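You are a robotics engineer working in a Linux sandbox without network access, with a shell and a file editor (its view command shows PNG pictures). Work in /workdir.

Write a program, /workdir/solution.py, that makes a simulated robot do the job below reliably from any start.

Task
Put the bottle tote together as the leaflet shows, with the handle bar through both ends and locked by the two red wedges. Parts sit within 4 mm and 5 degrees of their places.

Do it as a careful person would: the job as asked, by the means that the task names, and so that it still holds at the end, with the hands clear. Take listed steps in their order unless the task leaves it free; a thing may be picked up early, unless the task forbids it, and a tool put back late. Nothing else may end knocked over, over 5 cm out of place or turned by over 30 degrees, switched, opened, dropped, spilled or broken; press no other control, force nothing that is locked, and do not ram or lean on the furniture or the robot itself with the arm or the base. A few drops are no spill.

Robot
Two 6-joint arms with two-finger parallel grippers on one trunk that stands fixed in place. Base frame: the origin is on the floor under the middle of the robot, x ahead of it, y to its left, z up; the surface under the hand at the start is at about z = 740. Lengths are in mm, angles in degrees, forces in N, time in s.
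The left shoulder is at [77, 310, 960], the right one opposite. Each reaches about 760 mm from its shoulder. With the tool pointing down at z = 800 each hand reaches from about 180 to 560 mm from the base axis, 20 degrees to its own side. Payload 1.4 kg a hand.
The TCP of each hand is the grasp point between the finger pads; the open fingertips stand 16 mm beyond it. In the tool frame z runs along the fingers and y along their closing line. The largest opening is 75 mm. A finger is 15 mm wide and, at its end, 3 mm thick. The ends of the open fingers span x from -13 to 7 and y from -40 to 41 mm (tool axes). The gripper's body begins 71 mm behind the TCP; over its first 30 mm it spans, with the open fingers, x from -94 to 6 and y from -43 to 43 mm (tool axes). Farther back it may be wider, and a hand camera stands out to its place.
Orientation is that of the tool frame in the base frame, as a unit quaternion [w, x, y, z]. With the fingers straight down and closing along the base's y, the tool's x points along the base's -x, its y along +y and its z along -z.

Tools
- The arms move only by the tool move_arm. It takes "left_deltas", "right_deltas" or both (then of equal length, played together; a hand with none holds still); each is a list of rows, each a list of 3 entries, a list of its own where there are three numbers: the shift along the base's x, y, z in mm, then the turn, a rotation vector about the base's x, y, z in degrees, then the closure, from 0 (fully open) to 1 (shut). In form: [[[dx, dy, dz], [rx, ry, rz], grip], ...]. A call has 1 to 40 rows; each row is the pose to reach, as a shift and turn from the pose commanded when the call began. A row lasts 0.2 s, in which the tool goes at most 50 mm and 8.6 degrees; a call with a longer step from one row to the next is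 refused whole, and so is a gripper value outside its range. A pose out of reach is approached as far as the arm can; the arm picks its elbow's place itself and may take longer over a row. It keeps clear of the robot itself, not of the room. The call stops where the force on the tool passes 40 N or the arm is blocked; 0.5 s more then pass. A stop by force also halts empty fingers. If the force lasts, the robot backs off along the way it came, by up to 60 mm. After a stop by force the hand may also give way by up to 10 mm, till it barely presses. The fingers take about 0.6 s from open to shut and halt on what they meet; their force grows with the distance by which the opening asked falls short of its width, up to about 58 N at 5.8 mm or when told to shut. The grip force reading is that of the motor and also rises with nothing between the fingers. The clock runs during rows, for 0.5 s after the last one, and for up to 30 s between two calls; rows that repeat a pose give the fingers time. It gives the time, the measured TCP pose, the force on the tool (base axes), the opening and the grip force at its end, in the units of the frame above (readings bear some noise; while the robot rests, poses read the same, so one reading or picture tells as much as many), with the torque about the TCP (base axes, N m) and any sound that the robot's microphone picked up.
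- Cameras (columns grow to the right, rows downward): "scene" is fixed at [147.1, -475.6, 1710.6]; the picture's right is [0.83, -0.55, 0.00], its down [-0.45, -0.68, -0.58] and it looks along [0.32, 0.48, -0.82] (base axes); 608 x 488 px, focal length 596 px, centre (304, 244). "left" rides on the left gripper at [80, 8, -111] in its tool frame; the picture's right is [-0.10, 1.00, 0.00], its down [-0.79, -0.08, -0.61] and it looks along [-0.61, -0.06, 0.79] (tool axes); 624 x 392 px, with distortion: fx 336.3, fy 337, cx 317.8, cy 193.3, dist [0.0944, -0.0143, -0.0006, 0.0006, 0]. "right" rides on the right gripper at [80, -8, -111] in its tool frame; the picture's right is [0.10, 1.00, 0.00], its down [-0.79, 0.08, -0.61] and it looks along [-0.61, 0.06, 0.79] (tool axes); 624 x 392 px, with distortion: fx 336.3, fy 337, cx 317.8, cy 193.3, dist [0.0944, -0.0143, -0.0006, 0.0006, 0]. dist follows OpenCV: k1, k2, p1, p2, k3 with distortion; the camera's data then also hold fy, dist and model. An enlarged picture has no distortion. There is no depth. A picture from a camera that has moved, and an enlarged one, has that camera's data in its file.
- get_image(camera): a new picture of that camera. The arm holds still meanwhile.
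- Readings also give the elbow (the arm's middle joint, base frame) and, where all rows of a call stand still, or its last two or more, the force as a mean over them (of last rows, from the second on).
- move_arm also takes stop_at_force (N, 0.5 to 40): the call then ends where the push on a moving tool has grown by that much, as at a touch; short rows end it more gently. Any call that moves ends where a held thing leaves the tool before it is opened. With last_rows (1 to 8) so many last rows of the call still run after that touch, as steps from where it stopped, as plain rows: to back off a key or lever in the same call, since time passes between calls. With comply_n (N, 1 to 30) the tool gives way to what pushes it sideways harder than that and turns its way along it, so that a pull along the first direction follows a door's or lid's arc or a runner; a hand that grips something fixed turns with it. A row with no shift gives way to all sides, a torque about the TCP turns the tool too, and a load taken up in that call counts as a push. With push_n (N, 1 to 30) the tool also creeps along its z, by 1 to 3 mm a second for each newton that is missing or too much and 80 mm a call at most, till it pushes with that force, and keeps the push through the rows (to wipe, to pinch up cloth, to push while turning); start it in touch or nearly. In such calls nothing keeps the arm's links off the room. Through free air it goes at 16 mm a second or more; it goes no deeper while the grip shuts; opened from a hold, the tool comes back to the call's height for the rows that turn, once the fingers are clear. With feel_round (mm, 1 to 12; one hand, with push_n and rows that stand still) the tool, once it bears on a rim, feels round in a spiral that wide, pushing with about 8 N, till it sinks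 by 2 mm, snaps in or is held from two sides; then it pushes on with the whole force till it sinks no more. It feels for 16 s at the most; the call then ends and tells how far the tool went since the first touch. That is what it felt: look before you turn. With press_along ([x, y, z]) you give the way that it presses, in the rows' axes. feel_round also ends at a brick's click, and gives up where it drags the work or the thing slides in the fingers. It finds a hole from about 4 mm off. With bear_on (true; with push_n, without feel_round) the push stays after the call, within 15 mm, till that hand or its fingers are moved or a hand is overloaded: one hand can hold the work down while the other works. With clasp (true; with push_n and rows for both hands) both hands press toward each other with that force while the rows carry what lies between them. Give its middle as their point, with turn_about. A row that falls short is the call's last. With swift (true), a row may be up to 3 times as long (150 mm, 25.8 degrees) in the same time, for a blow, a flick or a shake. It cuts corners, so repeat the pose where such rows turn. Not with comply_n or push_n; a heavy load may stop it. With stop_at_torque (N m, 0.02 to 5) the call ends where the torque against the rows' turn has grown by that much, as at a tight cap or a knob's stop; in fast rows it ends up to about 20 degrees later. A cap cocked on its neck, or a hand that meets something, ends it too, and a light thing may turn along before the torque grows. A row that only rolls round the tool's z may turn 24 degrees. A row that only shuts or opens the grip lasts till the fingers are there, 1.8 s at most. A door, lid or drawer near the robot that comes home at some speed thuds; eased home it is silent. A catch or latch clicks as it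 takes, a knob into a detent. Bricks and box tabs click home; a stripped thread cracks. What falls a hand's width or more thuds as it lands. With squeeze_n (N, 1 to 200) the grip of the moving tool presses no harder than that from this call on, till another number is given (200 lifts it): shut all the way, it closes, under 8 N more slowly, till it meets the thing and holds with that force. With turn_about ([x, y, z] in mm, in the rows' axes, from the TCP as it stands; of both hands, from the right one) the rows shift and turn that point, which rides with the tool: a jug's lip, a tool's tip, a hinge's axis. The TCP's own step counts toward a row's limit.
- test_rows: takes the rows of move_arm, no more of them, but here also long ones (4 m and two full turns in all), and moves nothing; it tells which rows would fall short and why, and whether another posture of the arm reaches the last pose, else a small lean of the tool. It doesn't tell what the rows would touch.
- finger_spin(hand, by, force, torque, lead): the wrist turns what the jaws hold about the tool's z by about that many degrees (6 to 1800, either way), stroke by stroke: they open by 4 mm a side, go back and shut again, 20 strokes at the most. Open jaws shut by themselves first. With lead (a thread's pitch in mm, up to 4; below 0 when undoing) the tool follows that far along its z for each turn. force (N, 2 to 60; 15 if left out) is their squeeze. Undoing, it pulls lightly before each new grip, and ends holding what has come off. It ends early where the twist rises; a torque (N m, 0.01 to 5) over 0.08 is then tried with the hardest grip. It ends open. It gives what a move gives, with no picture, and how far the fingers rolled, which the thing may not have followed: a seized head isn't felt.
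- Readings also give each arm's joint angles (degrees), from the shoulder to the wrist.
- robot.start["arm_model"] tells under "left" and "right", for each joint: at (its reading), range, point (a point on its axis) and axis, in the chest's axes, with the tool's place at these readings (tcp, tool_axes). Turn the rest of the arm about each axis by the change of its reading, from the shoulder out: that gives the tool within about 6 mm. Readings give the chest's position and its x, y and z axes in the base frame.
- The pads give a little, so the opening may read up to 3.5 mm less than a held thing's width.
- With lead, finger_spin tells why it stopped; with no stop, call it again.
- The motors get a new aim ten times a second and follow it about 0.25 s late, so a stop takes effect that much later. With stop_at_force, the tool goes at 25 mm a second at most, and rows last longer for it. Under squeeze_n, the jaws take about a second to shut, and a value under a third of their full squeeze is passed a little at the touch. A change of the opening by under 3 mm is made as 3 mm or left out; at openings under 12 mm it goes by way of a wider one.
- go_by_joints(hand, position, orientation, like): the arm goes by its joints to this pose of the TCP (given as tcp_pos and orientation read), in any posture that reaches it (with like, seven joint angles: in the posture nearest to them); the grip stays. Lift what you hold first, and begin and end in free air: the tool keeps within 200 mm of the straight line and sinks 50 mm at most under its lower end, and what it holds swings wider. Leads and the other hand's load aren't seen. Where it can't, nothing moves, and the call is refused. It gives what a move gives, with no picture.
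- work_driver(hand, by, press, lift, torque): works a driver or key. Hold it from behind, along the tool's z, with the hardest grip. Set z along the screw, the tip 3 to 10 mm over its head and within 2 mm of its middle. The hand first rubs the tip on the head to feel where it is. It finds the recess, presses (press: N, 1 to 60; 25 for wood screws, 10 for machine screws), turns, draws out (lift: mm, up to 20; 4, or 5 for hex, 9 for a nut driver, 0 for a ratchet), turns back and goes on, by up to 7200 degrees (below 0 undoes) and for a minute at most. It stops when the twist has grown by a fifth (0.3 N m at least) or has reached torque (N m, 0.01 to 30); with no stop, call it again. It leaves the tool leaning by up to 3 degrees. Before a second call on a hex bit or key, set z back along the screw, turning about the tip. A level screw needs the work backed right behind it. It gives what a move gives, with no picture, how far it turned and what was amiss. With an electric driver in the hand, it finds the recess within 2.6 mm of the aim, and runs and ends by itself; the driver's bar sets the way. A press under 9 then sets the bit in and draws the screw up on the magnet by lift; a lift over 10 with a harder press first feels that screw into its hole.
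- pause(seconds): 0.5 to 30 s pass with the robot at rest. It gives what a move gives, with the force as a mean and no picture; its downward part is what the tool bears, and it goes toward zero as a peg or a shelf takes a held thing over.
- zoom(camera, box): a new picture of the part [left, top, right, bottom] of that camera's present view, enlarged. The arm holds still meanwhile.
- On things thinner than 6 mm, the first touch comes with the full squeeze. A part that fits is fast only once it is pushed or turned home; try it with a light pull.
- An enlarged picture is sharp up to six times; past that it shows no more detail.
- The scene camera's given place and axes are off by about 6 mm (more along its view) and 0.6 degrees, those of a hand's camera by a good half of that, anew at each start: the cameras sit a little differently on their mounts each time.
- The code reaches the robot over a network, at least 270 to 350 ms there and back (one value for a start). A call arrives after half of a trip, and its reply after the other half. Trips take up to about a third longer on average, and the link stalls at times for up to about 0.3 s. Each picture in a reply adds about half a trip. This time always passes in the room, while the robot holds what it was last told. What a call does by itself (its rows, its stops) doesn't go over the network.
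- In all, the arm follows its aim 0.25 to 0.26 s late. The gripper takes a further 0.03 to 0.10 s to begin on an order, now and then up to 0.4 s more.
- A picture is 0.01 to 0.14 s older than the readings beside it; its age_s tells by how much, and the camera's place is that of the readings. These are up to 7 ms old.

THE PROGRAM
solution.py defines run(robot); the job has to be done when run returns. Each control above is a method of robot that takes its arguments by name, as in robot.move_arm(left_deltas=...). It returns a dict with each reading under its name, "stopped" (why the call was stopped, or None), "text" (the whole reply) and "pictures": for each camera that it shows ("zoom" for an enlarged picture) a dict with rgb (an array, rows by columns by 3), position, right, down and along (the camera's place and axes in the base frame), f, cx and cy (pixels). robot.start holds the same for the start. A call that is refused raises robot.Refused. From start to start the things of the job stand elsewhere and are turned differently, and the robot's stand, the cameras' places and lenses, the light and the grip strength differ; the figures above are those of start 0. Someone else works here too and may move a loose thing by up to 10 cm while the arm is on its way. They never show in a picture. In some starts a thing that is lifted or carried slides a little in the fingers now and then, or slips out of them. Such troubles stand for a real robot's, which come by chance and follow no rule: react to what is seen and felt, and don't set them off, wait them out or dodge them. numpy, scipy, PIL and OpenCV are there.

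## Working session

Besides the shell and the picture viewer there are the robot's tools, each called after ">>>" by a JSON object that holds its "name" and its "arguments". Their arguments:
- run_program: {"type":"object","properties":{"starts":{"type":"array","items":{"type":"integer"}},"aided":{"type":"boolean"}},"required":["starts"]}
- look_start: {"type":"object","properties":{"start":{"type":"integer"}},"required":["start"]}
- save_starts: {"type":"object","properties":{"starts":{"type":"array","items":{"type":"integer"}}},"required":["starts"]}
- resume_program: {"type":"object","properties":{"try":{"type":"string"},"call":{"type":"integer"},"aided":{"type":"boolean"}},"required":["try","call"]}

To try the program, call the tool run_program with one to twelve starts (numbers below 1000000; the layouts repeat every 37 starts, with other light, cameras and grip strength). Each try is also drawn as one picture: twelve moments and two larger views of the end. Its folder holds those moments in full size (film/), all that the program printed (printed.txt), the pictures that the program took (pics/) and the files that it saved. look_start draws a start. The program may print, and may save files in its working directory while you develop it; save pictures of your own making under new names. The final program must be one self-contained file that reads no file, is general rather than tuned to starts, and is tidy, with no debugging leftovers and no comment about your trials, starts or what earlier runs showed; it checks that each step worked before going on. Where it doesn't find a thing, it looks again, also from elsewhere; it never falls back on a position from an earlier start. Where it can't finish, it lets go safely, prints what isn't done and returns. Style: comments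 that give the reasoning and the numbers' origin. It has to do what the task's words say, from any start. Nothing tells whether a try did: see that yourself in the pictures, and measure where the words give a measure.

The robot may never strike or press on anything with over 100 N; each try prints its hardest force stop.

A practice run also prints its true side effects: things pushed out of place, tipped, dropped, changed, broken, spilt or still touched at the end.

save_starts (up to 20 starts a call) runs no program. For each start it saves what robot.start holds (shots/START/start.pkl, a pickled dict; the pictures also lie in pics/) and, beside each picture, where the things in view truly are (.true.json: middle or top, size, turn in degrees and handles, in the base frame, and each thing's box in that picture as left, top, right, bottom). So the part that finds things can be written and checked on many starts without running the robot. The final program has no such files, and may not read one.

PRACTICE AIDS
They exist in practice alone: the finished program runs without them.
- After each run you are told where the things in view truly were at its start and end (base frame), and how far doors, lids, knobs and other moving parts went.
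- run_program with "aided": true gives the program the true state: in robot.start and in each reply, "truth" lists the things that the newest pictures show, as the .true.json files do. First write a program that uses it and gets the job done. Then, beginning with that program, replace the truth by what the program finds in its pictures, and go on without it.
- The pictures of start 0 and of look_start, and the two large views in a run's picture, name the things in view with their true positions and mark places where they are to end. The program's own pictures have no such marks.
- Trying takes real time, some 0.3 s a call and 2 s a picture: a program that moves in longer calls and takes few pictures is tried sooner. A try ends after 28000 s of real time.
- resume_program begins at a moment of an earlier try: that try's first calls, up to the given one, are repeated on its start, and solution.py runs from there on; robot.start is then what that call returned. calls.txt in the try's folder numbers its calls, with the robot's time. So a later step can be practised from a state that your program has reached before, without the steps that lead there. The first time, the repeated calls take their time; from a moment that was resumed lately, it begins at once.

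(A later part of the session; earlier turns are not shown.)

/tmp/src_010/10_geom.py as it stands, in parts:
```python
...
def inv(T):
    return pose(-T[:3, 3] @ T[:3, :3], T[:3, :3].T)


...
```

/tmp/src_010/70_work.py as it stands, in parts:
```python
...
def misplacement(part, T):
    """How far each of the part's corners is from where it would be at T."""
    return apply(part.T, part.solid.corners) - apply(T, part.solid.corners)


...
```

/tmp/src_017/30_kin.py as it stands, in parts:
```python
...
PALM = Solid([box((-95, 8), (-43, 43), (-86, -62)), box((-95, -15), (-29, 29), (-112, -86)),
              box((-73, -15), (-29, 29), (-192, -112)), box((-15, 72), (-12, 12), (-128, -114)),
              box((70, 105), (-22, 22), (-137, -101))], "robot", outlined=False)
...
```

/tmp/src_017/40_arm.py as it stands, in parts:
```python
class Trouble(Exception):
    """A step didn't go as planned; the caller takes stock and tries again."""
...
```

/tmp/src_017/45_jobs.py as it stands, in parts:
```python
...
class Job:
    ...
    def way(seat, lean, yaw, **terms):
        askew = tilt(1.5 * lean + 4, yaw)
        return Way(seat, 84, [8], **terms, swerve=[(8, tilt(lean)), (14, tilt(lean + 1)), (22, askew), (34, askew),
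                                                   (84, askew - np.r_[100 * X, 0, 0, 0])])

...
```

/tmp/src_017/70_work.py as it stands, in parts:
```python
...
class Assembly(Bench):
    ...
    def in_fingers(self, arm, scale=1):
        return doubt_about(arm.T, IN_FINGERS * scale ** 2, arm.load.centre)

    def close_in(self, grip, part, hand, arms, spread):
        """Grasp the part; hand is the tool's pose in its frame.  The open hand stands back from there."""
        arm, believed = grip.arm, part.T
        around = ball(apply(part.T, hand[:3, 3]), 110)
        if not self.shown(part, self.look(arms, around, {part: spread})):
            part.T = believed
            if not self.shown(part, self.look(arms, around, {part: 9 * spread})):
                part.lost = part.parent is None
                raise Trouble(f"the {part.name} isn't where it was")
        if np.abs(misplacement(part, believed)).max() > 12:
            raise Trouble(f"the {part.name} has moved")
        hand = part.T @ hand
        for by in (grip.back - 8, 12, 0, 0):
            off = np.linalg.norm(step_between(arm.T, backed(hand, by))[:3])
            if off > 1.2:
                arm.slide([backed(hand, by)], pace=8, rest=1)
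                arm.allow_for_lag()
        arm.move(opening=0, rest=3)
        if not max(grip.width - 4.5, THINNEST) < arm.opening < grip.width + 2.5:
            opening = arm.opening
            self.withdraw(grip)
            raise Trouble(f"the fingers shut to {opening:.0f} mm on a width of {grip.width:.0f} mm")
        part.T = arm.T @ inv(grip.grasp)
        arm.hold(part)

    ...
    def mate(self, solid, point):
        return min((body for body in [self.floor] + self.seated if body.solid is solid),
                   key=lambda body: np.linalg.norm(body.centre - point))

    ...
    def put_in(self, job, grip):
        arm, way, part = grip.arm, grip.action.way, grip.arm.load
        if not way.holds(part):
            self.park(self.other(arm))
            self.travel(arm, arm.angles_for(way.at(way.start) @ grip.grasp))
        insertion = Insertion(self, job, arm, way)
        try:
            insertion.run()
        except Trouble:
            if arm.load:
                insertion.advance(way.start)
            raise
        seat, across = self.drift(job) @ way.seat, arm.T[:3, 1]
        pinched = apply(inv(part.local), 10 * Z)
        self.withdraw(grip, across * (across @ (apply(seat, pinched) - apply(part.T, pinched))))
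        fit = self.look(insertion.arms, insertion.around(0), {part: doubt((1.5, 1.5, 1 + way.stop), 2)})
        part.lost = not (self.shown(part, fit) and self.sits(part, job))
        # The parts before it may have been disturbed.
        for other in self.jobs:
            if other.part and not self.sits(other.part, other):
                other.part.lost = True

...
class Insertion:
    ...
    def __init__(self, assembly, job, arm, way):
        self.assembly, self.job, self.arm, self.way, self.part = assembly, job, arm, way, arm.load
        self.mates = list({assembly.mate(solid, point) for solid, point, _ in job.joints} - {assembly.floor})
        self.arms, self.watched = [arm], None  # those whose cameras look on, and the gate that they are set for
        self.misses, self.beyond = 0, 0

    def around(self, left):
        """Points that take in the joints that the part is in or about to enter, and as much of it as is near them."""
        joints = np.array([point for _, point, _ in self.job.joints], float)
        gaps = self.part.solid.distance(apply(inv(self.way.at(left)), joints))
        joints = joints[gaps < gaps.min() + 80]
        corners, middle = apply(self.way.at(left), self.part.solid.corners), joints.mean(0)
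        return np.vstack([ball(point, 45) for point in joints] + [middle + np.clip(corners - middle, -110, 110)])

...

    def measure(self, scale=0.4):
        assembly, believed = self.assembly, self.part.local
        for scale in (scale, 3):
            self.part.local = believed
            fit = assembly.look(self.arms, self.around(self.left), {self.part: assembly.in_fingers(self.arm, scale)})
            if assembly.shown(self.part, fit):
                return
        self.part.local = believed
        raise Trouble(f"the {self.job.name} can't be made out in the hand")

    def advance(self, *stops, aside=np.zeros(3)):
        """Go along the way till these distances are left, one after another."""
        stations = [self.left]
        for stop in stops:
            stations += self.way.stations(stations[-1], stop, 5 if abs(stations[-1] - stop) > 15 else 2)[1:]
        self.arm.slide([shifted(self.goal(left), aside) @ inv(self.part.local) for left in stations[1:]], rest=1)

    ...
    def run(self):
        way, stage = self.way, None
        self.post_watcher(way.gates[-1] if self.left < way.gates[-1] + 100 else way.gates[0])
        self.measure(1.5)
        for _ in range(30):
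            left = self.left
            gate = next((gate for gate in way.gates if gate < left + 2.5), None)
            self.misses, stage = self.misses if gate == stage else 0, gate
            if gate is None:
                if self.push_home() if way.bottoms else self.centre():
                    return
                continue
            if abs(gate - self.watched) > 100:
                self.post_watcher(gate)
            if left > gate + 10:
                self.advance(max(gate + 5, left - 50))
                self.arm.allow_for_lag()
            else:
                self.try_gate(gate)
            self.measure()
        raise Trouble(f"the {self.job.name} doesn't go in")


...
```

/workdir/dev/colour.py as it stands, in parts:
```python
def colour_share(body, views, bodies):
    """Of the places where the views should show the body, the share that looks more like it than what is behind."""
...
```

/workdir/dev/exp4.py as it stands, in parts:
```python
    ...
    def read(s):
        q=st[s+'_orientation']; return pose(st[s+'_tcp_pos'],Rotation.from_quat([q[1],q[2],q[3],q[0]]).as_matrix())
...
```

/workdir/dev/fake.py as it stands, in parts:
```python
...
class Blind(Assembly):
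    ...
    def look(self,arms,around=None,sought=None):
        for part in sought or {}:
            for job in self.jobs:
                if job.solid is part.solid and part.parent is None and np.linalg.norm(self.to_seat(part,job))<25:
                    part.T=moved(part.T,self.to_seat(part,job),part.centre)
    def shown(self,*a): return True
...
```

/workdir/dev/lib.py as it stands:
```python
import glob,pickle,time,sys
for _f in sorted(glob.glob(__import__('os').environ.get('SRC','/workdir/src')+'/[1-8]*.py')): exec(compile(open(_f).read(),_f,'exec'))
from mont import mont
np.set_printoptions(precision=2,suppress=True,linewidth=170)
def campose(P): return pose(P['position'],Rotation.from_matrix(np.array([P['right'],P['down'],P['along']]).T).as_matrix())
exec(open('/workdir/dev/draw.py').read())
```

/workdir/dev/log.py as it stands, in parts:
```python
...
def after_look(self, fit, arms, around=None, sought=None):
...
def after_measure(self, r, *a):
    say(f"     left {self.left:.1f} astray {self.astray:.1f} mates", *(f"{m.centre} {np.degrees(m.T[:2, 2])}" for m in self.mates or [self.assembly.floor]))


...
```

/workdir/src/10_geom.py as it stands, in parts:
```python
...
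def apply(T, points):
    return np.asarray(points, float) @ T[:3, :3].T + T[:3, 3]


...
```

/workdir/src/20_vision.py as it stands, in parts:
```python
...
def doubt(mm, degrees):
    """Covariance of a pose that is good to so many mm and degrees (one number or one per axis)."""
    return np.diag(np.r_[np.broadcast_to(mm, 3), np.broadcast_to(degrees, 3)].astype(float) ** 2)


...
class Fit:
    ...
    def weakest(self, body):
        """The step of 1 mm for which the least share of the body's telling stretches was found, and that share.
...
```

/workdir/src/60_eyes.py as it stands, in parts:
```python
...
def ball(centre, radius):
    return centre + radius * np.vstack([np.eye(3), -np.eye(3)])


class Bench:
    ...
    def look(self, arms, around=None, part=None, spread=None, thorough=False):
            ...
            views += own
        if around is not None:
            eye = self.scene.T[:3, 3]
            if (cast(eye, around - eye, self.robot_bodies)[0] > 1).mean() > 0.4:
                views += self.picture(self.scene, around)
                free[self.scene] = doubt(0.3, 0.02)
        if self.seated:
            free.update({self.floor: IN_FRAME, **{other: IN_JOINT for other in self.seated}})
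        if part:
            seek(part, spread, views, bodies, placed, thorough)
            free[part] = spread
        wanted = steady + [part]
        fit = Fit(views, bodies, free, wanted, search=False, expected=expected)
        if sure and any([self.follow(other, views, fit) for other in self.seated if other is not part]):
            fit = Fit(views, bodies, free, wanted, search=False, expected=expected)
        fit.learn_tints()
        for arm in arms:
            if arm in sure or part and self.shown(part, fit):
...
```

```bash
cd /workdir && cat src/50_plan.py
```

```text
# ---------------------------------------------------------------------------
# Planning.  Costs are rough marks for risk: a few for a cramped, stretched or
# lopsided grasp, five for passing the part to the other hand.
# ---------------------------------------------------------------------------

BACK = 60           # mm along the fingers at which the open hand stands ready, if its reach allows
HANDOVER_COST = 5


def backed(T, by=BACK):
    return T @ pose(-by * Z)


class Grasps:
    """Tool poses in a part's frame at which the pads lie flat on it, with their widths and costs."""

    # Points in the tool's x-z plane: the pad, the finger behind it, and what has to stay off the part.
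    PAD = [(x, z) for z, back in ((14, -3), (10, -5), (5, -8), (0, -11), (-5, -15)) for x in (back, 5)]
    SHANK = [(-25, -14), (-10, -14), (6, -14)]
    HAND = [(7, -25), (-15, -25), (-38, -25), (-55, -38), (-75, -48), (-98, -50), (40, -106), (68, -93), (108, -93)]

    def __init__(self, poses, widths, costs):
        self.poses, self.widths, self.costs = poses, widths, costs

    @classmethod
    def of(cls, solid):
        return cls(*(np.concatenate(column) for column in zip(*(cls._across(solid, axis) for axis in range(3)))))

    @classmethod
    def _across(cls, solid, axis):
        u, v = (axis + 1) % 3, (axis + 2) % 3
        U, V, N = np.eye(3)[[u, v, axis]]
        low, size = solid.corners.min(0), solid.size
        # Maps of where the two fingers would meet the part, by rays from so far away that they are parallel.
        cells = np.mgrid[-0.5:size[u] + 1, -0.5:size[v] + 1]
        flat = (cells[0] + low[u])[..., None] * U + (cells[1] + low[v])[..., None] * V
        faces = []
        for side in (1, -1):
            origin = solid.centre + side * 1e7 * N
            faces.append((1 - solid.hit(origin, flat.reshape(-1, 3) - origin)[0]).reshape(cells[0].shape) * side * origin[axis])
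        # Sites for the fingertips, closer together towards the part's edges, where room is short.
        even = [np.linspace(-1, 1, 2 * int(size[k] / np.clip(size[k] / 14, 2, 8) / 2) + 1) for k in (u, v)]
        sites = box(*(1.3 * t - 0.3 * t ** 3 for t in even), (0,))[:, :2] * (size[[u, v]] / 2 - 1.5) + size[[u, v]] / 2
        found = []
        for angle in np.radians(np.arange(0, 360, 10)):
            for flip in (1, -1):
                z = np.cos(angle) * U + np.sin(angle) * V
                R = np.c_[np.cross(flip * N, z), flip * N, z]
                tcp = sites - 9 * z[[u, v]]
                points = tcp[:, None] + np.array(cls.PAD + cls.SHANK + cls.HAND) @ R[[u, v]][:, [0, 2]].T
                cell = np.clip(np.floor(points).astype(int) + 1, 0, np.subtract(cells[0].shape, 1))
                heights = np.array([face[cell[..., 0], cell[..., 1]] for face in faces])
                pads, rest = len(cls.PAD), len(cls.PAD + cls.SHANK)
                outer = heights[..., :rest].max(2)
                touch = (heights[..., :pads] > outer[..., None] - 0.5).all(0).mean(1)
                good = (touch >= 0.4) & (outer.sum(0) < 70) & np.isinf(heights[0, :, rest:]).all(1)
                poses = np.tile(pose(turn=R), (good.sum(), 1, 1))
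                poses[:, (u, v), 3] = tcp[good] + low[[u, v]]
                poses[:, axis, 3] = (outer[0, good] - outer[1, good]) / 2
                found.append((poses, outer.sum(0)[good], 5 * (1 - touch[good]) ** 2))
        return [np.concatenate(column) for column in zip(*found)]

    def near(self, index, mm, degrees):
        other = self.poses[index]
        return ((np.linalg.norm(self.poses[:, :3, 3] - other[:3, 3], axis=1) < mm)
                & ((self.poses[:, :3, :3] * other[:3, :3]).sum((1, 2)) > 1 + 2 * np.cos(np.radians(degrees))))


def posture_cost(arm, T, least=3):
    """Marks for coming close to a joint's limit; endless with less than so many degrees to spare."""
    spare = leeway(arm.angles_for(T))
    return np.where(spare >= least, 7 / np.maximum(spare, 3), np.inf)


def lopsidedness(solid, T, grasps):
    """Marks for how far the part's weight hangs to the side of the pads."""
    lever = (solid.filling.mean(0) - grasps[..., :3, 3]) @ np.swapaxes(T[..., :3, :3], -1, -2)
    return np.linalg.norm(lever[..., :2], axis=-1) / 45 + np.linalg.norm(lever, axis=-1) / 150


class Action:
    """Taking a part up or, run backwards, putting it in.  The hand is open at path[0] and shut along the rest."""

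    def __init__(self, part, path, obstacles, rooms, cost, way=None):
        self.part, self.path, self.rooms, self.cost, self.way = part, path, rooms, cost, way
        self.with_part, self.without_part = obstacles

    def guess(self, arm, grasps, least):
        """Costs as far as they can be told without measuring the room around the hand."""
        cost = self.cost + lopsidedness(self.part.solid, self.path[0], grasps.poses)
        posture = np.zeros(len(cost))
        for T, by in ((self.path[0], 0), (self.path[-1], 0), (self.path[0], BACK / 2)):
            still = np.flatnonzero(np.isfinite(posture))
            hands = backed(T @ grasps.poses[still], by)
            posture[still] = np.maximum(posture[still], posture_cost(arm, hands, least))
            reached = np.isfinite(posture[still])
            still, hands = still[reached], hands[reached]
            for solid, side in ((PALM, 0), (FINGERS[0], 1), (FINGERS[1], -1)):
                points = np.vstack([solid.corners, solid.skin[::7]]) + side * (grasps.widths[still, None, None] / 2 + 3) * Y
                points = points @ hands[:, :3, :3].transpose(0, 2, 1) + hands[:, None, :3, 3]
                posture[still[self.without_part.contain(points).any(1)]] = np.inf
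        return cost + posture

    def test(self, arm, grasp, width, least):
        """The cost of being cramped, with the opening and the distance to stand back that are the least so."""
        def gap(obstacles, T, opening):
            angles = arm.angles_for(T)
            return obstacles.gap(arm.shape(angles, opening), 18) if leeway(angles) > 0 else -9

        best = (-9, 0, 0, 0)
        for opening in (min(width + room, WIDE_OPEN) for room in self.rooms):
            room = 10
            for back in BACK * np.arange(6) / 4:
                here = gap(self.with_part, backed(self.path[0] @ grasp, back), opening)
                room = min(room, here)
                if room < max(least, best[0]):
                    break
                # The hand gets to where it stands back, and leaves it, by a free route, which needs more room.
                if back >= BACK / 2:
                    best = max(best, (min(room, here - 7), -abs(back - BACK), opening, back))
        room = best[0]
        for T in self.path[1:]:
            room = min(room, gap(self.without_part, T @ grasp, width)) if room >= least else room
        return (8 / max(room, 1) if room >= least else np.inf), *best[2:]


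class Options:
    """The grasps with which an arm can do one of some actions.  The slow tests are made only when asked for."""

    def __init__(self, arm, grasps, actions, strict=True):
        self.arm, self.grasps, self.actions, self.strict = arm, grasps, actions, strict
        # A grasp that is both taken and put with counts twice, so each bears half of its cost.
        self.guesses = np.array([action.guess(arm, grasps, 3 if strict else 0.5) for action in actions]) + grasps.costs / 2
        self.guess, self.known = self.guesses.min(0), {}

    def grip(self, index):
        """The cheapest grip with a grasp; its cost is endless if none will do."""
        if index not in self.known:
            grasp, width = self.grasps.poses[index], self.grasps.widths[index]
            best = Grip(self.arm, grasp, width, np.inf)
            for k in np.argsort(self.guesses[:, index]):
                if self.guesses[k, index] + 0.8 < best.cost:  # 0.8: what a test adds at the least
                    extra, *clearances = self.actions[k].test(self.arm, grasp, width, 1 if self.strict else -1)
                    if self.guesses[k, index] + extra < best.cost:
                        best = Grip(self.arm, grasp, width, self.guesses[k, index] + extra, self.actions[k], *clearances)
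            self.known[index] = best
        return self.known[index]

    def shortlist(self, count):
        """Cheap grips that differ from one another."""
        cost, grips = self.guess + 0.8, []
        for _ in range(700):
            index = cost.argmin()
            if np.isinf(cost[index]) or len(grips) == count:
                break
            grip = self.grip(index)
            if grip.cost < cost[index] + 0.5:
                grips.append(grip)
                cost[self.grasps.near(index, 28, 35)] = np.inf
            else:
                # Its close neighbours will hardly do better.
                alike = self.grasps.near(index, 3, 5)
                cost[alike] = np.maximum(cost[alike], grip.cost)
        return grips


class Grip:
    """An arm with a grasp, and what it does with it, if anything besides passing the part on."""

    def __init__(self, arm, grasp, width, cost=0, action=None, opening=None, back=BACK):
        self.arm, self.grasp, self.width, self.cost, self.action = arm, grasp, width, cost, action
        self.opening, self.back = min(width + 20, WIDE_OPEN) if opening is None else opening, back

    def in_the_air(self):
        return Grip(self.arm, self.grasp, self.width)


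def one_hand_plan(taking, putting, limit):
    """The cheapest grasp that serves for both, as its cost and its first grip."""
    guess, best = taking.guess + putting.guess, (limit, None)
    for _ in range(900):
        index = guess.argmin()
        if guess[index] + 1.6 >= best[0]:  # 1.6: what the two tests add at the least
            break
        cost = putting.grip(index).cost
        if np.isfinite(cost):
            cost += taking.grip(index).cost
        guess[taking.grasps.near(index, 1 if np.isfinite(cost) else 4, 5)] = np.inf
        if cost < best[0]:
            best = (cost, taking.grip(index))
    return best


MEETING_TURNS = Rotation.random(500, random_state=1).as_matrix()


def meeting(solid, giver, taker, obstacles):
    """The cost and the part's pose for passing it on in front of the robot."""
    def apart(shape):
        """The least gap between the two while one holds the part and the other comes or goes."""
        return min(Obstacles(shape(a, 0)).gap(sum((shape(b, by) for by in (0, BACK / 2, BACK)), []), 25)
                   for a, b in (grips, grips[::-1]))

    grips = giver.in_the_air(), taker.in_the_air()
    room = apart(lambda grip, by: hand_at(backed(grip.grasp, by), grip.opening))
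    if room < 12:
        return np.inf, None
    # Clear of the trunk's platform, and no higher than the hands can point down.
    places = box((280, 330, 380), (-120, -40, 40, 120), (920, 980, 1040))
    poses = np.tile(np.eye(4), (len(places), len(MEETING_TURNS), 1, 1))
    poses[..., :3, :3], poses[..., :3, 3] = MEETING_TURNS, places[:, None]
    poses = giver.arm.stand @ poses.reshape(-1, 4, 4) @ pose(-solid.centre)
    cost = np.full(len(poses), 40 / room - 1.6)
    for grip, by in ((giver, 0), (taker, 0), (giver, BACK), (taker, BACK)):
        cost += (posture_cost(grip.arm, backed(poses @ grip.grasp, by), 6) + lopsidedness(solid, poses, grip.grasp) / 2) / 2
        poses, cost = poses[np.isfinite(cost)], cost[np.isfinite(cost)]
    for index in np.argsort(cost)[:80]:
        def shape(grip, by):
            return grip.arm.shape(grip.arm.angles_for(backed(poses[index] @ grip.grasp, by)), grip.opening)

        whole = sum((shape(grip, by) for grip in grips for by in (0, BACK)), [(solid, poses[index])])
        if obstacles.gap(whole, 30) >= 30 and apart(shape) >= room - 1:
            return cost[index], poses[index]
    return np.inf, None


def relay_plan(solid, firsts, lasts, spares, obstacles, limit):
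    """The cheapest chain of grips with one or two handovers: its cost, first two grips and their meeting."""
    chains = [(a, b) for a in firsts for b in lasts if a.arm is not b.arm]
    chains += [(a, b, c) for a in firsts for c in lasts for b in spares if a.arm is c.arm is not b.arm]
    meetings, best = {}, (limit, None)
    for least, _, grips in sorted((sum(grip.cost for grip in grips) + HANDOVER_COST * (len(grips) - 1), k, grips)
                                  for k, grips in enumerate(chains)):
        if least + 1 >= best[0] or len(meetings) > 1200:
            break
        for pair in zip(grips, grips[1:]):
            if pair not in meetings:
                meetings[pair] = meeting(solid, *pair, obstacles)
            least += meetings[pair][0]
            if least >= best[0]:
                break
        else:
            best = (least, (*grips[:2], meetings[grips[:2]][1]))
    return best


class Route:
    """A way through the air for an arm and its load: a roadmap in joint space whose edges are tested on demand."""

    MARGIN = 18  # mm; less only near the ends, where the hand may be in a tight spot

    def __init__(self, arm, goal, opening, obstacles, margin=MARGIN):
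        self.arm, self.opening, self.obstacles, self.margin = arm, opening, obstacles, margin
        self.ends = np.array([arm.angles, goal])
        self.end_gaps = np.array([self.gap(angles) for angles in self.ends])

    def gap(self, angles):
        shape = self.arm.shape(angles, self.opening)
        gap = 60
        if self.arm.load:
            load = (self.arm.load.solid, shape[2][1] @ self.arm.load.local)
            upper_arm, T = shape[3]
            gap = min(gap, upper_arm.distance(apply(inv(T) @ load[1], load[0].skin)).min())
            shape.append(load)
        return self.obstacles.gap(shape, gap)

    def length(self, a, b):
        return np.linalg.norm((a - b) * Arm.LEVERS, axis=-1)

    def spare(self, angles):
        wanted = self.end_gaps - 1.5 + 0.12 * np.maximum(self.length(self.ends, angles) - 60, 0)
        return self.gap(angles) - min(self.margin, wanted.min())

    def clear(self, a, b):
        length, done = self.length(a, b), 0
        if length > 60 and self.spare((a + b) / 2) < 0:
            return False
        while done < length:
            spare = self.spare(a + (b - a) * done / length)
            if spare < 0:
                return False
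            done += 0.8 * spare + 7
        return True

    def corners(self):
        if self.clear(*self.ends):
            return self.ends
        for count in (40, 120):
            tools = np.array([self.arm.links(angles)[-1] for angles in self.ends])[RANDOM.integers(2, size=count)]
            # Ways out of the two ends, mostly upwards or backwards, and places anywhere between them.
            out = unit(RANDOM.random((count, 1)) * Z - RANDOM.random((count, 1)) ** 2 * tools[:, :3, 2]
                       + RANDOM.normal(size=(count, 3)) * RANDOM.random((count, 1)) ** 2)
            tools[:, :3, 3] += out * RANDOM.uniform(20, 220, (count, 1))
            nodes = np.nan_to_num(self.arm.angles_for(tools), nan=-62)
            middles = (self.ends[0] + RANDOM.random((count, 1)) * (self.ends[1] - self.ends[0])
                       + RANDOM.normal(size=(count, 6)) * (12, 14, 12, 20, 15, 20) - (0, 14, 0, 0, 0, 0))
            nodes = np.clip(np.vstack([nodes, middles]), LIMITS[:, 0] + 2, LIMITS[:, 1] - 2)
            nodes = np.vstack([self.ends] + [node for node in nodes if self.spare(node) > 0])
            lengths = self.length(nodes[:, None], nodes) + 25  # 25: what a corner is worth
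            lengths[0, 1] = lengths[1, 0] = np.inf
            tested = set()
            for _ in range(12 * count):
                total, previous = dijkstra(lengths, indices=0, return_predecessors=True)
                if np.isinf(total[1]):
                    break
                path = [1]
                while path[-1]:
                    path.append(previous[path[-1]])
                for edge in map(frozenset, zip(path, path[1:])):
                    i, j = edge
                    if edge not in tested and not self.clear(nodes[i], nodes[j]):
                        lengths[i, j] = lengths[j, i] = np.inf
                        break
                    tested.add(edge)
                else:
                    return nodes[path[::-1]]
        return []

    def rows(self):
        """Slow near obstacles and corners, since the soft joints stray from a fast path."""
        rows, corners = [], self.corners()
        for a, b in zip(corners, corners[1:]):
            length, done = self.length(a, b) + 1e-6, 0
            while done < length:
                room = self.gap(a + (b - a) * done / length)
                done = min(length, done + np.clip(min(0.9 * room, 12 + 0.6 * min(done, length - done)), 7, 42))
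                rows.append(a + (b - a) * done / length)
        return rows


def _sight_turns():
    """Tool orientations, by direction of sight and spin about it, that show a thing above the fingertips."""
    directions = Rotation.from_euler("ZY", [(round_, 90 + down) for round_ in range(0, 360, 20)
                                            for down in (12, 25, 40, 55, 72)], degrees=True).as_matrix()
    # The fingertips begin 30 degrees off the tool's z, and the picture 8 degrees off it.
    spins = Rotation.from_euler("ZY", [(spin, 22) for spin in range(0, 360, 30)], degrees=True).as_matrix()
    return directions[:, None] @ spins, directions[:, :, 2]


SIGHT_TURNS, SIGHT_LINES = _sight_turns()


def vantages(arm, focus, distances, steepest=0):
    """Joint angles from which the hand's camera looks at the focus, one for each direction and distance."""
    found = []
    for distance in distances:
        poses = np.tile(np.eye(4), (*SIGHT_TURNS.shape[:2], 1, 1))
        poses[..., :3, :3] = SIGHT_TURNS
        poses[..., :3, 3] = focus - distance * SIGHT_LINES[:, None] - SIGHT_TURNS @ arm.mount[:3, 3]
        angles = arm.angles_for(poses[-SIGHT_LINES[:, 2] >= steepest])
        spare = np.minimum(leeway(angles), 12) + RANDOM.random(angles.shape[:2])
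        found += [row[k] for row, k, best in zip(angles, spare.argmax(1), spare.max(1)) if best > 5]
    return [found[k] for k in RANDOM.permutation(len(found))]
```

```bash
cd /workdir && cat dev/log.py dev/fake.py dev/build.sh dev/summ.py dev/resume.sh
```

```text
# ======================= development logging =======================
import pickle, time, traceback, os
np.set_printoptions(precision=1, suppress=True, linewidth=200)
DEV = dict(n=0, clock=0, truth=[], replies=[], looks=0, draw=True, t0=time.time(), assembly=None)
import builtins
real_print = builtins.print
DEV['file'] = None
TRUE_NAMES = {END: "tote end", LONG: "long divider", SHORT: "short divider", RAIL: "side rail", BAR: "handle bar", WEDGE: "tusk wedge"}


def say(*a):
    real_print(f"[{DEV['n']:3d} {DEV['clock']:5.0f}s r{time.time() - DEV['t0']:5.0f}]", *a, flush=True, file=DEV['file'])


def print(*a, **k):
    say('PRINT', *a)
    real_print(f"[{DEV['n']}]", *a)


class Recorder:
    def __init__(self, robot):
        self.robot, self.start, self.Refused = robot, robot.start, robot.Refused
        self.note("start", {}, robot.start)

    def note(self, name, kw, r):
        DEV['clock'] = r.get('clock', DEV['clock'])
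        if r.get('truth'):
            DEV['truth'] = r['truth']
        slim = dict(r)
        slim['pictures'] = {k: dict(p, rgb=cv2.imencode('.png', p['rgb'])[1] if name == 'start' else None) for k, p in (r.get('pictures') or {}).items()}
        DEV['replies'].append((name, kw, slim))

    def __getattr__(self, name):
        def call(**kw):
            r = getattr(self.robot, name)(**kw)
            DEV['n'] += 1
            if len(DEV['replies']) > LIMIT:
                raise RuntimeError('call limit')
            self.note(name, kw, r)
            if r.get('stopped') or 'out of reach' in r['text'] or r.get('sound') or 'sound' in r['text']:
                say('  !!', r.get('stopped'), r['text'][:400].replace('\n', ' | '))
            return r
        return call


def overlay(fit, view):
    im = np.clip(255 * (view.rgb / 255) ** .7, 0, 255).astype(np.uint8)
    for m, t in zip(fit.marks, fit.trust):
        if m.view is view:
            for p, s, w in zip(m.pixel, m.span, t):
                a, b = (view.raw(p - s * .35) - .5) * 16, (view.raw(p + s * .35) - .5) * 16
                cv2.line(im, tuple(int(v) for v in a), tuple(int(v) for v in b), (0, 255, 0) if w > .3 else (0, 80, 255), 1, cv2.LINE_AA, 4)
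    return im


def save_fit(fit, name):
    if DEV['draw'] and fit.views:
        ims = [overlay(fit, v) for v in fit.views]
        ims = [cv2.resize(i, (int(i.shape[1] * 392 / i.shape[0]), 392)) if i.shape[0] != 392 else i for i in ims]
        cols = min(len(ims), 3)
        M = np.zeros((392 * ((len(ims) + cols - 1) // cols), 624 * cols, 3), np.uint8)
        for k, i in enumerate(ims):
            M[392 * (k // cols):392 * (k // cols + 1), 624 * (k % cols):624 * (k % cols) + min(i.shape[1], 624)] = i[:, :624]
        cv2.imwrite(name, M[..., ::-1], [cv2.IMWRITE_JPEG_QUALITY, 85])


def truth_of(part, a):
    things = DEV['truth']['things'] if isinstance(DEV['truth'], dict) else DEV['truth']
    if not things or part.solid not in TRUE_NAMES:
        return ''
    origin = inv(a.trunk.T)[:3, 3]
    origin = np.r_[min((475, 525), key=lambda v: abs(v - origin[0])), np.round(origin[1] / 50) * 50, 755]
    cands = [t for t in things if t['name'] == TRUE_NAMES[part.solid]]
    if not cands:
        return ''
    t = min(cands, key=lambda t: np.linalg.norm(np.array(t['centre']) - origin - part.centre))
    yaw = np.degrees(np.arctan2(part.T[1, 0], part.T[0, 0]))
    return f"ERR {part.centre - (np.array(t['centre']) - origin)} yaw {(yaw - t['yaw'] + 90) % 180 - 90:.1f} truetilt {t['tilt']}"


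def brief(T, c):
    return f"{c} yaw {np.degrees(np.arctan2(T[1, 0], T[0, 0])):.1f} up {np.degrees(T[:2, 2])}"


def wrap(cls, name, before=None, after=None):
    orig = getattr(cls, name)

    def f(self, *a, **k):
        if before:
            before(self, *a, **k)
        r = orig(self, *a, **k)
        if after:
            after(self, r, *a, **k)
        return r
    setattr(cls, name, f)


def after_look(self, fit, arms, around=None, sought=None):
    save_fit(fit, f"L{DEV['n']:03d}.jpg")
    text = ' '.join(f"{c.name[0]}:{fit.support(camera=c)[0]}/{fit.support(camera=c)[1]:.2f}" for c in dict.fromkeys(v.camera for v in fit.views))
    for part in (sought or {}):
        n, share = fit.support([part])
        text += f" | {part.name} {n}/{share:.2f} c{colour_share(part, fit.views, fit.bodies):.2f} {brief(part.T, part.centre)} sd{np.sqrt(np.diag(fit.doubt_of(part))).round(2).tolist()} {truth_of(part, self)}"
    say('   look', text)


def after_plan(self, p, job, parts, holder=None):
    g = p[0] if len(p) == 1 else p[1]
    a = g.action
    say(job.name, 'TAKE' if not holder else 'PUT' if len(p) == 1 else 'PASS', g.arm.side, a and a.part.name, 'cost %.1f act %.1f' % (g.cost, a.cost if a else 0),
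        'at', g.grasp[:3, 3].round(), 'z', g.grasp[:3, 2].round(2).tolist(), 'x', g.grasp[:3, 0].round(1), 'open', round(g.opening), 'back', g.back)


def after_survey(self, r):
    say('stand', inv(self.trunk.T)[:3, 3], 'floor', brief(self.floor.T, self.floor.T[:3, 3]))
    for arm in self.arms:
        say(arm.side, 'errors', arm.errors, 'tint', arm.camera.tint.round(2).tolist())
    for part in self.parts:
        say('  ', part.name, brief(part.T, part.centre), truth_of(part, self))


def after_measure(self, r, *a):
    say(f"     left {self.left:.1f} astray {self.astray:.1f} mates", *(f"{m.centre} {np.degrees(m.T[:2, 2])}" for m in self.mates or [self.assembly.floor]))


wrap(Bench, 'look', after=after_look)
wrap(Bench, 'survey', after=after_survey)
wrap(Bench, 'spot', after=lambda self, r, part, views: say('spot', part.name, r, len(views), brief(part.T, part.centre), truth_of(part, self)))
wrap(Bench, 'post_watcher', after=lambda self, r, *a: say('   watcher', r and r[0].camera.T[:3, 3]))
wrap(Assembly, 'plan', after=after_plan)
wrap(Assembly, 'close_in', after=lambda self, r, grip, *a: say('   gripped', round(grip.arm.opening, 1), 'of', round(grip.width, 1), 'lag', grip.arm.lag))
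wrap(Insertion, 'measure', after=after_measure)
wrap(Insertion, 'advance', after=lambda self, r, *to, **k: say(f'     advance {np.round(to, 1)} -> left {self.left:.1f} astray {self.astray:.1f}'))
wrap(Insertion, 'circle', after=lambda self, r, g: say(f'     advance circle -> left {self.left:.1f} astray {self.astray:.1f}'))
wrap(Bench, 'follow', after=lambda self, r, part, *a: r and say('   FOLLOWED', part.name, brief(part.T, part.centre), truth_of(part, self)))
wrap(Arm, 'distrust', after=lambda self, r, f: f and say('   distrust', self.side, f))
wrap(Assembly, '__init__', after=lambda self, r, *a: DEV.update(assembly=self))


def snapshot(a, *args):
    name = lambda p: p and p.name
    side = lambda f: f and f.side
    pickle.dump(dict(n=DEV['n'], start=DEV['start'], trunk=a.trunk.T, pivot=a.trunk.pivot, scene=a.scene.local, tint=a.scene.tint, floor=a.floor.T,
                     parts={p.name: (p.local, side(p.parent)) for p in a.parts}, lost=[p.name for p in a.parts if p.lost], jobs=[name(j.part) for j in a.jobs],
                     arms=[({k: v for k, v in vars(arm).items() if isinstance(v, (np.ndarray, float, int, bool, np.bool_))}, arm.camera.tint, name(arm.load)) for arm in a.arms]),
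                open(f"state_{DEV['n']:03d}.pkl", 'wb'))


def restore(a, state):
    named = {p.name: p for p in a.parts}
    a.trunk.pivot, a.scene.local, a.scene.tint, a.floor.T = state['pivot'], state['scene'], state['tint'], state['floor']
    for arm, (fields, tint, load) in zip(a.arms, state['arms']):
        vars(arm).update({k: v for k, v in fields.items() if k in vars(arm)}, lag=np.zeros(6))
        arm.camera.tint, arm.load = tint, named.get(load)
    a.stand_at(state['trunk'])
    for name, (local, side) in state['parts'].items():
        named[name].local, named[name].parent = local, next((arm for arm in a.arms if arm.side == side), None)
    for n in named:
        named[n].lost = n in state['lost']
    for job, n in zip(a.jobs, state['jobs']):
        job.part = named.get(n)


wrap(Assembly, 'plan', before=snapshot)
real_run = run
RESUME = None
LIMIT = 900


def run(robot):
    DEV['file'] = open('log.txt', 'w')
    try:
        recorder = Recorder(robot)
        DEV['start'] = DEV['replies'][0][2]
        if RESUME:
            state = pickle.load(open(RESUME, 'rb'))
            DEV['start'], DEV['n'] = state['start'], state['n']
            recorder.start = dict(state['start'], pictures={k: dict(p, rgb=cv2.imdecode(p['rgb'], 1)) for k, p in state['start']['pictures'].items()})
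            Bench.survey = lambda self: restore(self, state)
        real_run(recorder)
    except Exception:
        say(traceback.format_exc())
        real_print(DEV['n'], traceback.format_exc()[-300:])
    finally:
        pickle.dump(DEV['replies'], open('log.pkl', 'wb'))
    say('END')
from lib import *
class Fake:
    def __init__(self,s=0):
        self.start=pickle.load(open(f'/workdir/shots/{s}/start.pkl','rb')); self.st=dict(self.start); self.n=0; self.rows=0
        self.T={}
        for side in SHOULDERS:
            w,x,y,z=self.st[side+'_orientation']; self.T[side]=pose(self.st[side+'_tcp_pos'],Rotation.from_quat([x,y,z,w]).as_matrix())
        self.width={}
    def move_arm(self,**kw):
        self.n+=1
        for side in SHOULDERS:
            rows=kw.get(side+'_deltas')
            if rows:
                assert len(rows)<=40; self.rows+=len(rows)
                T=self.T[side]=moved(self.T[side],np.r_[rows[-1][0],rows[-1][1]]); x,y,z,w=Rotation.from_matrix(T[:3,:3]).as_quat()
                self.st.update({side+'_tcp_pos':T[:3,3],side+'_orientation':[w,x,y,z],side+'_opening':max(75*(1-rows[-1][2]),self.width.get(side,0))})
        return dict(self.st,stopped=None,text='')
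Arm.GIVE=Arm.FRICTION=np.zeros(6)
class Blind(Assembly):
    def survey(self): pass
    def look(self,arms,around=None,sought=None):
        for part in sought or {}:
            for job in self.jobs:
                if job.solid is part.solid and part.parent is None and np.linalg.norm(self.to_seat(part,job))<25:
                    part.T=moved(part.T,self.to_seat(part,job),part.centre)
    def shown(self,*a): return True
    def close_in(self,grip,*a):
        self.robot.width[grip.arm.side]=grip.width; super().close_in(grip,*a)
    def post_watcher(self,*a):
        if not self.watch: return []
        t=time.time(); r=super().post_watcher(*a); print('     watcher',r and r[0].camera.T[:3,3].round(),round(time.time()-t,1)); return r
    def plan(self,job,parts,holder=None):
        t=time.time(); p=super().plan(job,parts,holder)
        g=p[0] if len(p)==1 else p[1]; a=g.action
        print('  ',job.name,'take' if not holder else 'put ' if len(p)==1 else 'pass',g.arm.side,a and a.part.name,'cost %.1f act %.1f'%(g.cost,a.cost if a else 0),'at',g.grasp[:3,3].round(),'z',g.grasp[:3,2].round(2),'x',g.grasp[:3,0].round(1),'open',round(g.opening),'t %.1f'%(time.time()-t),flush=True)
        return p
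def sim(x0,y0,rails={},err=0,watch=False):
    r=Fake(); a=Blind(r); a.watch=watch; a.stand_at(pose((-x0,-y0,-755)))
    for arm in a.arms:
        arm.errors[:9]=err*RANDOM.normal(size=9)*Arm.SPREAD[:9]*[.5,.5,.5,1,1,1,.6,.2,.5]; arm.refresh()
    for p in a.parts:
        if p.name in rails: p.T=rails[p.name]@pose(-RAIL.centre)
    t=time.time(); print(x0,y0)
    try: a.assemble()
    except Trouble as e: print('TROUBLE',e)
    print('calls',r.n,'rows',r.rows,'time',round(time.time()-t))
if __name__=='__main__':
    sim(int(sys.argv[1]),int(sys.argv[2]),watch=len(sys.argv)>3)
#!/bin/bash
# usage: build.sh extra files...
cd /workdir; cat src/[0-8]*.py "$@" > solution.py; python3 -m py_compile solution.py
"""One line per step of a logged run: calls used, misses, troubles."""
import re, sys
for run in sys.argv[1:]:
    print('==', run)
    lines = open(run.rstrip('/') + '/log.txt').read().splitlines()
    cur = None; out = []
    for l in lines:
        m = re.match(r'\[ *(\d+) +(\d+)s r *(\d+)\] (.*)', l)
        if not m:
            continue
        n, t, text = int(m[1]), int(m[2]), m[4]
        k = re.match(r'(.*?) (TAKE|PUT|PASS) (\w+) .*?cost ([\d.]+)', text)
        if k:
            cur = dict(n=n, text=f'{k[1]} {k[2]} {k[3][0]} c{k[4]}', adv=0, ex=[]); out.append(cur)
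        elif text.startswith('END'):
            out.append(dict(n=n, text=f'END {t}s real {m[3]}', adv=0, ex=[]))
        elif cur is not None:
            if 'advance' in text: cur['adv'] += 1
            for key in ('PRINT', '!!', 'spot', 'FOLLOWED', 'distrust'):
                if key in text:
                    cur['ex'].append(f'{n}:' + re.sub(' +', ' ', text.strip())[:90 if key in ('PRINT', '!!') else 28])
        elif 'spot' in text or 'PRINT' in text:
            print('  ', n, re.sub(' +', ' ', text)[:120])
    row = ''
    for a, b in zip(out, out[1:] + [out[-1]]):
        s = f"{a['n']} {a['text']}" + (f" adv{a['adv']}" if a['adv'] else '')
        if a['ex']: s += ' {' + '; '.join(a['ex'][:7]) + ('...' if len(a['ex']) > 7 else '') + '}'
        if 'TAKE' in s and row: print('  ', row); row = ''
        row += s + ' | '
    print('  ', row)
#!/bin/bash
# usage: resume.sh runs/013_start0 101
cd /workdir; echo "RESUME = '/workdir/$1/state_$(printf %03d $2).pkl'" > /tmp/resume.py; dev/build.sh dev/log.py "${@:3}" /tmp/resume.py
```

```bash
cd /workdir && python3 - <<'E'
import re
p='src/70_work.py'; s=open(p).read()
old=s[s.index('        around = ball(apply(part.T, hand[:3, 3]), 110)'):s.index('        if np.abs(misplacement(part, believed)).max() > 12:')]
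s=s.replace(old,'''        around = np.vstack([ball(apply(part.T, hand[:3, 3]), 100), apply(part.T, part.solid.corners)])
        if not self.shown(part, self.look(arms, around, part, spread, thorough=True)):
            part.T, part.lost = believed, part.parent is None
            raise Trouble(f"the {part.name} isn't where it was")
''')
s=s.replace("insertion.around(0), {part: doubt((1.5, 1.5, 1 + way.stop), 2)})","insertion.around(0), part, doubt((1.5, 1.5, 1 + way.stop), 2))")
old=s[s.index('    def measure(self, scale=0.4):'):s.index('    def advance(self, *stops')]
s=s.replace(old,'''    def measure(self, scale=0.4, thorough=False):
        assembly, part, believed = self.assembly, self.part, self.part.local
        fit = assembly.look(self.arms, self.around(self.left), part, assembly.in_fingers(self.arm, scale), thorough)
        if not assembly.shown(part, fit):
            part.local = believed
            raise Trouble(f"the {self.job.name} can't be made out in the hand")
        # The room for the hand was planned with 10 mm to spare at the most.
        if np.abs(apply(inv(part.local), PALM.corners) - apply(self.grasp, PALM.corners)).max() > 20:
            raise Trouble(f"the {self.job.name} has slid in the fingers")

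''')
s=s.replace("        self.misses, self.beyond = 0, 0\n\n    def around","        self.grasp, self.misses, self.beyond = inv(self.part.local), 0, 0\n\n    def around")
s=s.replace("        self.measure(1.5)\n","        self.measure(1.5, thorough=True)\n")
s=s.replace("return min((body for body in [self.floor] + self.seated if body.solid is solid),","return min((body for body in [self.floor] + [job.part for job in self.jobs] if body and body.solid is solid),")
open(p,'w').write(s)
p='dev/log.py'; s=open(p).read()
s=s.replace("def after_look(self, fit, arms, around=None, sought=None):","def after_look(self, fit, arms, around=None, part=None, spread=None, thorough=False):")
s=s.replace("    for part in (sought or {}):\n        n, share","    if part:\n        n, share")
s=s.replace("c{colour_share(part, fit.views, fit.bodies):.2f}","w{fit.weakest(part)[1]:.2f}")
s=s.replace("def after_measure(self, r, *a):","def after_measure(self, r, *a, **k):")
open(p,'w').write(s)
p='dev/fake.py'; s=open(p).read()
s=s.replace("    def look(self,arms,around=None,sought=None):\n        for part in sought or {}:","    def look(self,arms,around=None,part=None,spread=None,thorough=False):\n        if part:")
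open(p,'w').write(s)
E
cat dev/lib.py; export OMP_NUM_THREADS=1; time python3 dev/fake.py 475 0 | cut -c1-150; python3 dev/summ.py runs/017_start{6,9,13,18} | cut -c1-420
```

```text
import glob,pickle,time,sys
for _f in sorted(glob.glob(__import__('os').environ.get('SRC','/workdir/src')+'/[1-8]*.py')): exec(compile(open(_f).read(),_f,'exec'))
from mont import mont
np.set_printoptions(precision=2,suppress=True,linewidth=170)
def campose(P): return pose(P['position'],Rotation.from_matrix(np.array([P['right'],P['down'],P['along']]).T).as_matrix())
exec(open('/workdir/dev/draw.py').read())
475 0
   end take left far end cost 2.1 act 0.0 at [-19.   0. 150.] z [ 0.87  0.   -0.5 ] x [-0.5  0.  -0.9] open 34 t 0.8
   end put  left far end cost 2.1 act 0.0 at [-19.   0. 150.] z [ 0.87  0.   -0.5 ] x [-0.5 -0.  -0.9] open 29 t 0.1
   end take left near end cost 2.0 act 0.0 at [  4.   0. 182.] z [ 0.77  0.   -0.64] x [-0.6  0.  -0.8] open 34 t 0.3
   end put  left near end cost 1.9 act 0.0 at [  4.  -0. 182.] z [ 0.77  0.   -0.64] x [-0.6  0.  -0.8] open 29 t 0.1
   long divider take right long divider cost 2.8 act 0.0 at [43.  0. 81.] z [ 0.  0. -1.] x [ 1. -0.  0.] open 30 t 2.7
   long divider put  right long divider cost 3.7 act 0.5 at [43. -0. 81.] z [ 0. -0. -1.] x [ 1. -0.  0.] open 25 t 0.9
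   short divider take left short divider cost 1.9 act 0.0 at [-28.   0.  58.] z [ 0.64  0.   -0.77] x [-0.8  0.  -0.6] open 30 t 0.4
   short divider put  left short divider cost 1.9 act 0.0 at [-28.   0.  58.] z [ 0.64 -0.   -0.77] x [-0.8 -0.  -0.6] open 25 t 0.1
   rail take right rail 2 cost 2.7 act 0.0 at [-15.   0.  42.] z [-0.64 -0.   -0.77] x [ 0.8  0.  -0.6] open 32 t 3.2
   rail put  right rail 2 cost 6.3 act 3.0 at [-15.   0.  42.] z [-0.64 -0.   -0.77] x [ 0.8  0.  -0.6] open 27 t 0.8
   rail take right rail 1 cost 2.3 act 0.0 at [-16.   0.  45.] z [-0.5  -0.   -0.87] x [ 0.9  0.  -0.5] open 32 t 3.3
   rail put  right rail 1 cost 1.7 act 0.0 at [-16.  -0.  45.] z [-0.5  -0.   -0.87] x [ 0.9  0.  -0.5] open 27 t 1.2
   handle bar take right bar cost 9.2 act 4.0 at [115.   0.  20.] z [-0.17 -0.   -0.98] x [-1.   0.   0.2] open 42 t 21.6
   handle bar put  right bar cost 5.5 act 0.0 at [115.   0.  20.] z [-0.17  0.   -0.98] x [-1.   0.   0.2] open 37 t 1.4
   wedge take left wedge 2 cost 2.1 act 0.0 at [-2.  0. 66.] z [ 0.94  0.   -0.34] x [-0.3  0.  -0.9] open 34 t 0.9
   wedge put  left wedge 2 cost 1.4 act 0.0 at [-2.  0. 66.] z [ 0.94 -0.   -0.34] x [-0.3  0.  -0.9] open 29 t 0.1
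   wedge take left wedge 1 cost 1.7 act 0.0 at [-3.  0. 67.] z [ 0.64  0.   -0.77] x [-0.8  0.  -0.6] open 34 t 0.5
   wedge put  left wedge 1 cost 1.8 act 0.0 at [-3.  0. 67.] z [ 0.64  0.   -0.77] x [-0.8  0.  -0.6] open 29 t 0.2
calls 136 rows 1350 time 55
== runs/017_start6
   29 spot rail 2 True 13 [ 98.1 -263.1 19.9] yaw -75.9 up [-0.1 -0.1] ERR [ 0.1 -0.1 -0.1] yaw 0.1 truetilt 0
   29 end TAKE l c2.2 | 39 end PUT l c2.0 adv4 | 
   65 end TAKE l c2.2 | 76 end PUT l c2.0 adv4 {102:FOLLOWED far end [ -0.5 -96.} | 
   102 long divider TAKE r c3.0 | 112 long divider PUT r c5.8 adv5 {151:spot long divider True 3 [ 0} | 
   151 short divider TAKE l c1.9 | 161 short divider PUT l c2.0 adv6 | 
   194 rail TAKE r c5.1 | 204 rail PUT r c6.9 adv7 {241:FOLLOWED far end [ 1.2 -94.6} | 
   241 rail TAKE r c3.0 | 251 rail PUT r c2.7 adv11 | 
   291 handle bar TAKE r c9.5 | 303 handle bar PUT r c9.0 adv14 {318:FOLLOWED far end [ 1. -92.7 ; 324:FOLLOWED far end [ 0.9 -94.6; 332:FOLLOWED far end [ 0.9 -92.3; 332:FOLLOWED near end [ 0.4 95.5; 336:FOLLOWED far end [ 0.7 -93.9; 336:FOLLOWED near end [ 0.4 94. ; 340:distrust left 1.5...} | 
   361 wedge TAKE l c2.1 | 372 wedge PUT l c1.4 {373:!! stopped in row 11 (left hand): the held thing left the tool; the commanded pose is now ; 373:PRINT the part slipped out of the fingers; 377:spot wedge 2 True 2 [ 62.7 2} | 
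   377 wedge TAKE l c2.3 | 385 wedge PUT l c1.8 adv4 {411:PRINT there is no grasp that gets the wedge to its place; 411:PRINT there is no grasp that gets the wedge to its place; 411:PRINT there is no grasp that gets the wedge to its place; 411:PRINT there is no grasp that gets the wedge to its place; 411:PRINT there is no grasp that gets the wedge to its place; 411:PRINT there is no grasp that gets the wedge to its p
== runs/017_start9
   29 spot rail 2 True 13 [ 108.3 -317.3 19.7] yaw -76.1 up [-0.1 -0.1] ERR [ 0.3 -0.3 -0.3] yaw -0.1 truetilt 0
   29 end TAKE l c1.8 | 39 end PUT l c1.9 adv10 | 
   73 end TAKE l c1.8 | 84 end PUT l c1.8 adv3 | 
   113 long divider TAKE r c4.5 | 122 long divider PUT r c8.1 adv4 {163:spot long divider True 3 [ 1} | 
   163 short divider TAKE l c1.8 | 171 short divider PUT l c2.0 adv5 | 
   210 rail TAKE r c6.3 | 220 rail PUT r c10.0 adv7 | 
   251 rail TAKE r c4.4 | 260 rail PUT r c1.8 adv7 | 
   295 handle bar TAKE r c6.2 | 307 handle bar PASS l c1.0 {309:!! stopped in row 14 (right hand): the held thing left the tool; the commanded pose is now; 309:PRINT the part slipped out of the fingers; 316:spot bar True 3 [-212.7 240.; 316:PRINT there is no grasp that gets the handle bar to its place; 316:PRINT there is no grasp that gets the handle bar to its place; 316:PRINT there is no grasp that gets the handle 
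== runs/017_start13
   28 end TAKE l c1.9 | 37 end PUT l c1.9 adv4 | 
   66 end TAKE l c2.0 | 75 end PUT l c1.9 adv4 | 
   100 long divider TAKE r c3.3 | 110 long divider PUT r c9.7 adv4 {123:FOLLOWED near end [ 0.7 -94.; 145:spot long divider True 3 [ 0} | 
   145 short divider TAKE l c1.9 | 154 short divider PUT l c1.9 adv7 | 
   195 rail TAKE l c4.0 | 205 rail PUT l c4.4 adv46 {232:FOLLOWED near end [ 0.7 -107; 237:FOLLOWED near end [ 0.7 -115; 242:FOLLOWED near end [ 1.1 -118; 252:FOLLOWED near end [ 1.1 -116; 261:FOLLOWED near end [ 1.1 -116; 270:FOLLOWED near end [ 1.1 -118; 279:FOLLOWED near end [ 1.2 -120...} | 
   328 end TAKE l c2.2 {337:PRINT the near end isn't where it was; 346:spot near end True 3 [ 6. -1} | 
   346 end TAKE r c4.5 | 356 end PUT r c2.0 adv3 | 
   375 rail TAKE r c6.1 {378:distrust right 3.5} | 383 rail PUT r c5.4 adv6 {423:PRINT there is no grasp that gets the rail to its place; 423:PRINT there is no grasp that gets the rail to its place; 423:PRINT there is no grasp that gets the rail to its place; 423:PRINT there is no grasp that gets the rail to its place; 423:PRINT there is no grasp that gets the rail to its place; 423:PRINT there is no grasp that gets 
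== runs/017_start18
   28 spot rail 1 True 13 [-111.1 -289.3 19.8] yaw -75.0 up [0.1 0.1] ERR [-7.1 26.7 -0.2] yaw 0.0 truetilt 0
   28 end TAKE l c1.8 | 37 end PUT l c1.8 adv4 | 
   67 end TAKE l c1.8 | 78 end PUT l c1.9 adv4 | 
   108 long divider TAKE r c5.1 | 118 long divider PASS l c3.8 | 134 long divider PUT l c3.4 adv4 | 
   164 short divider TAKE l c1.8 | 174 short divider PUT l c2.0 adv5 | 
   213 rail TAKE l c2.4 | 221 rail PUT l c9.7 adv89 {266:FOLLOWED near end [ 0.7 -96.; 275:FOLLOWED near end [ 1.2 -93.; 375:PRINT the rail doesn't go in; 375:PRINT there is no grasp that gets the rail to its place; 375:PRINT there is no grasp that gets the rail to its place; 375:PRINT there is no grasp that gets the rail to its place; 375:PRINT there is no grasp that gets the rail to its place...} | 376 END 758s rea
real	0m56.177s
user	0m55.200s
sys	0m0.493s
```

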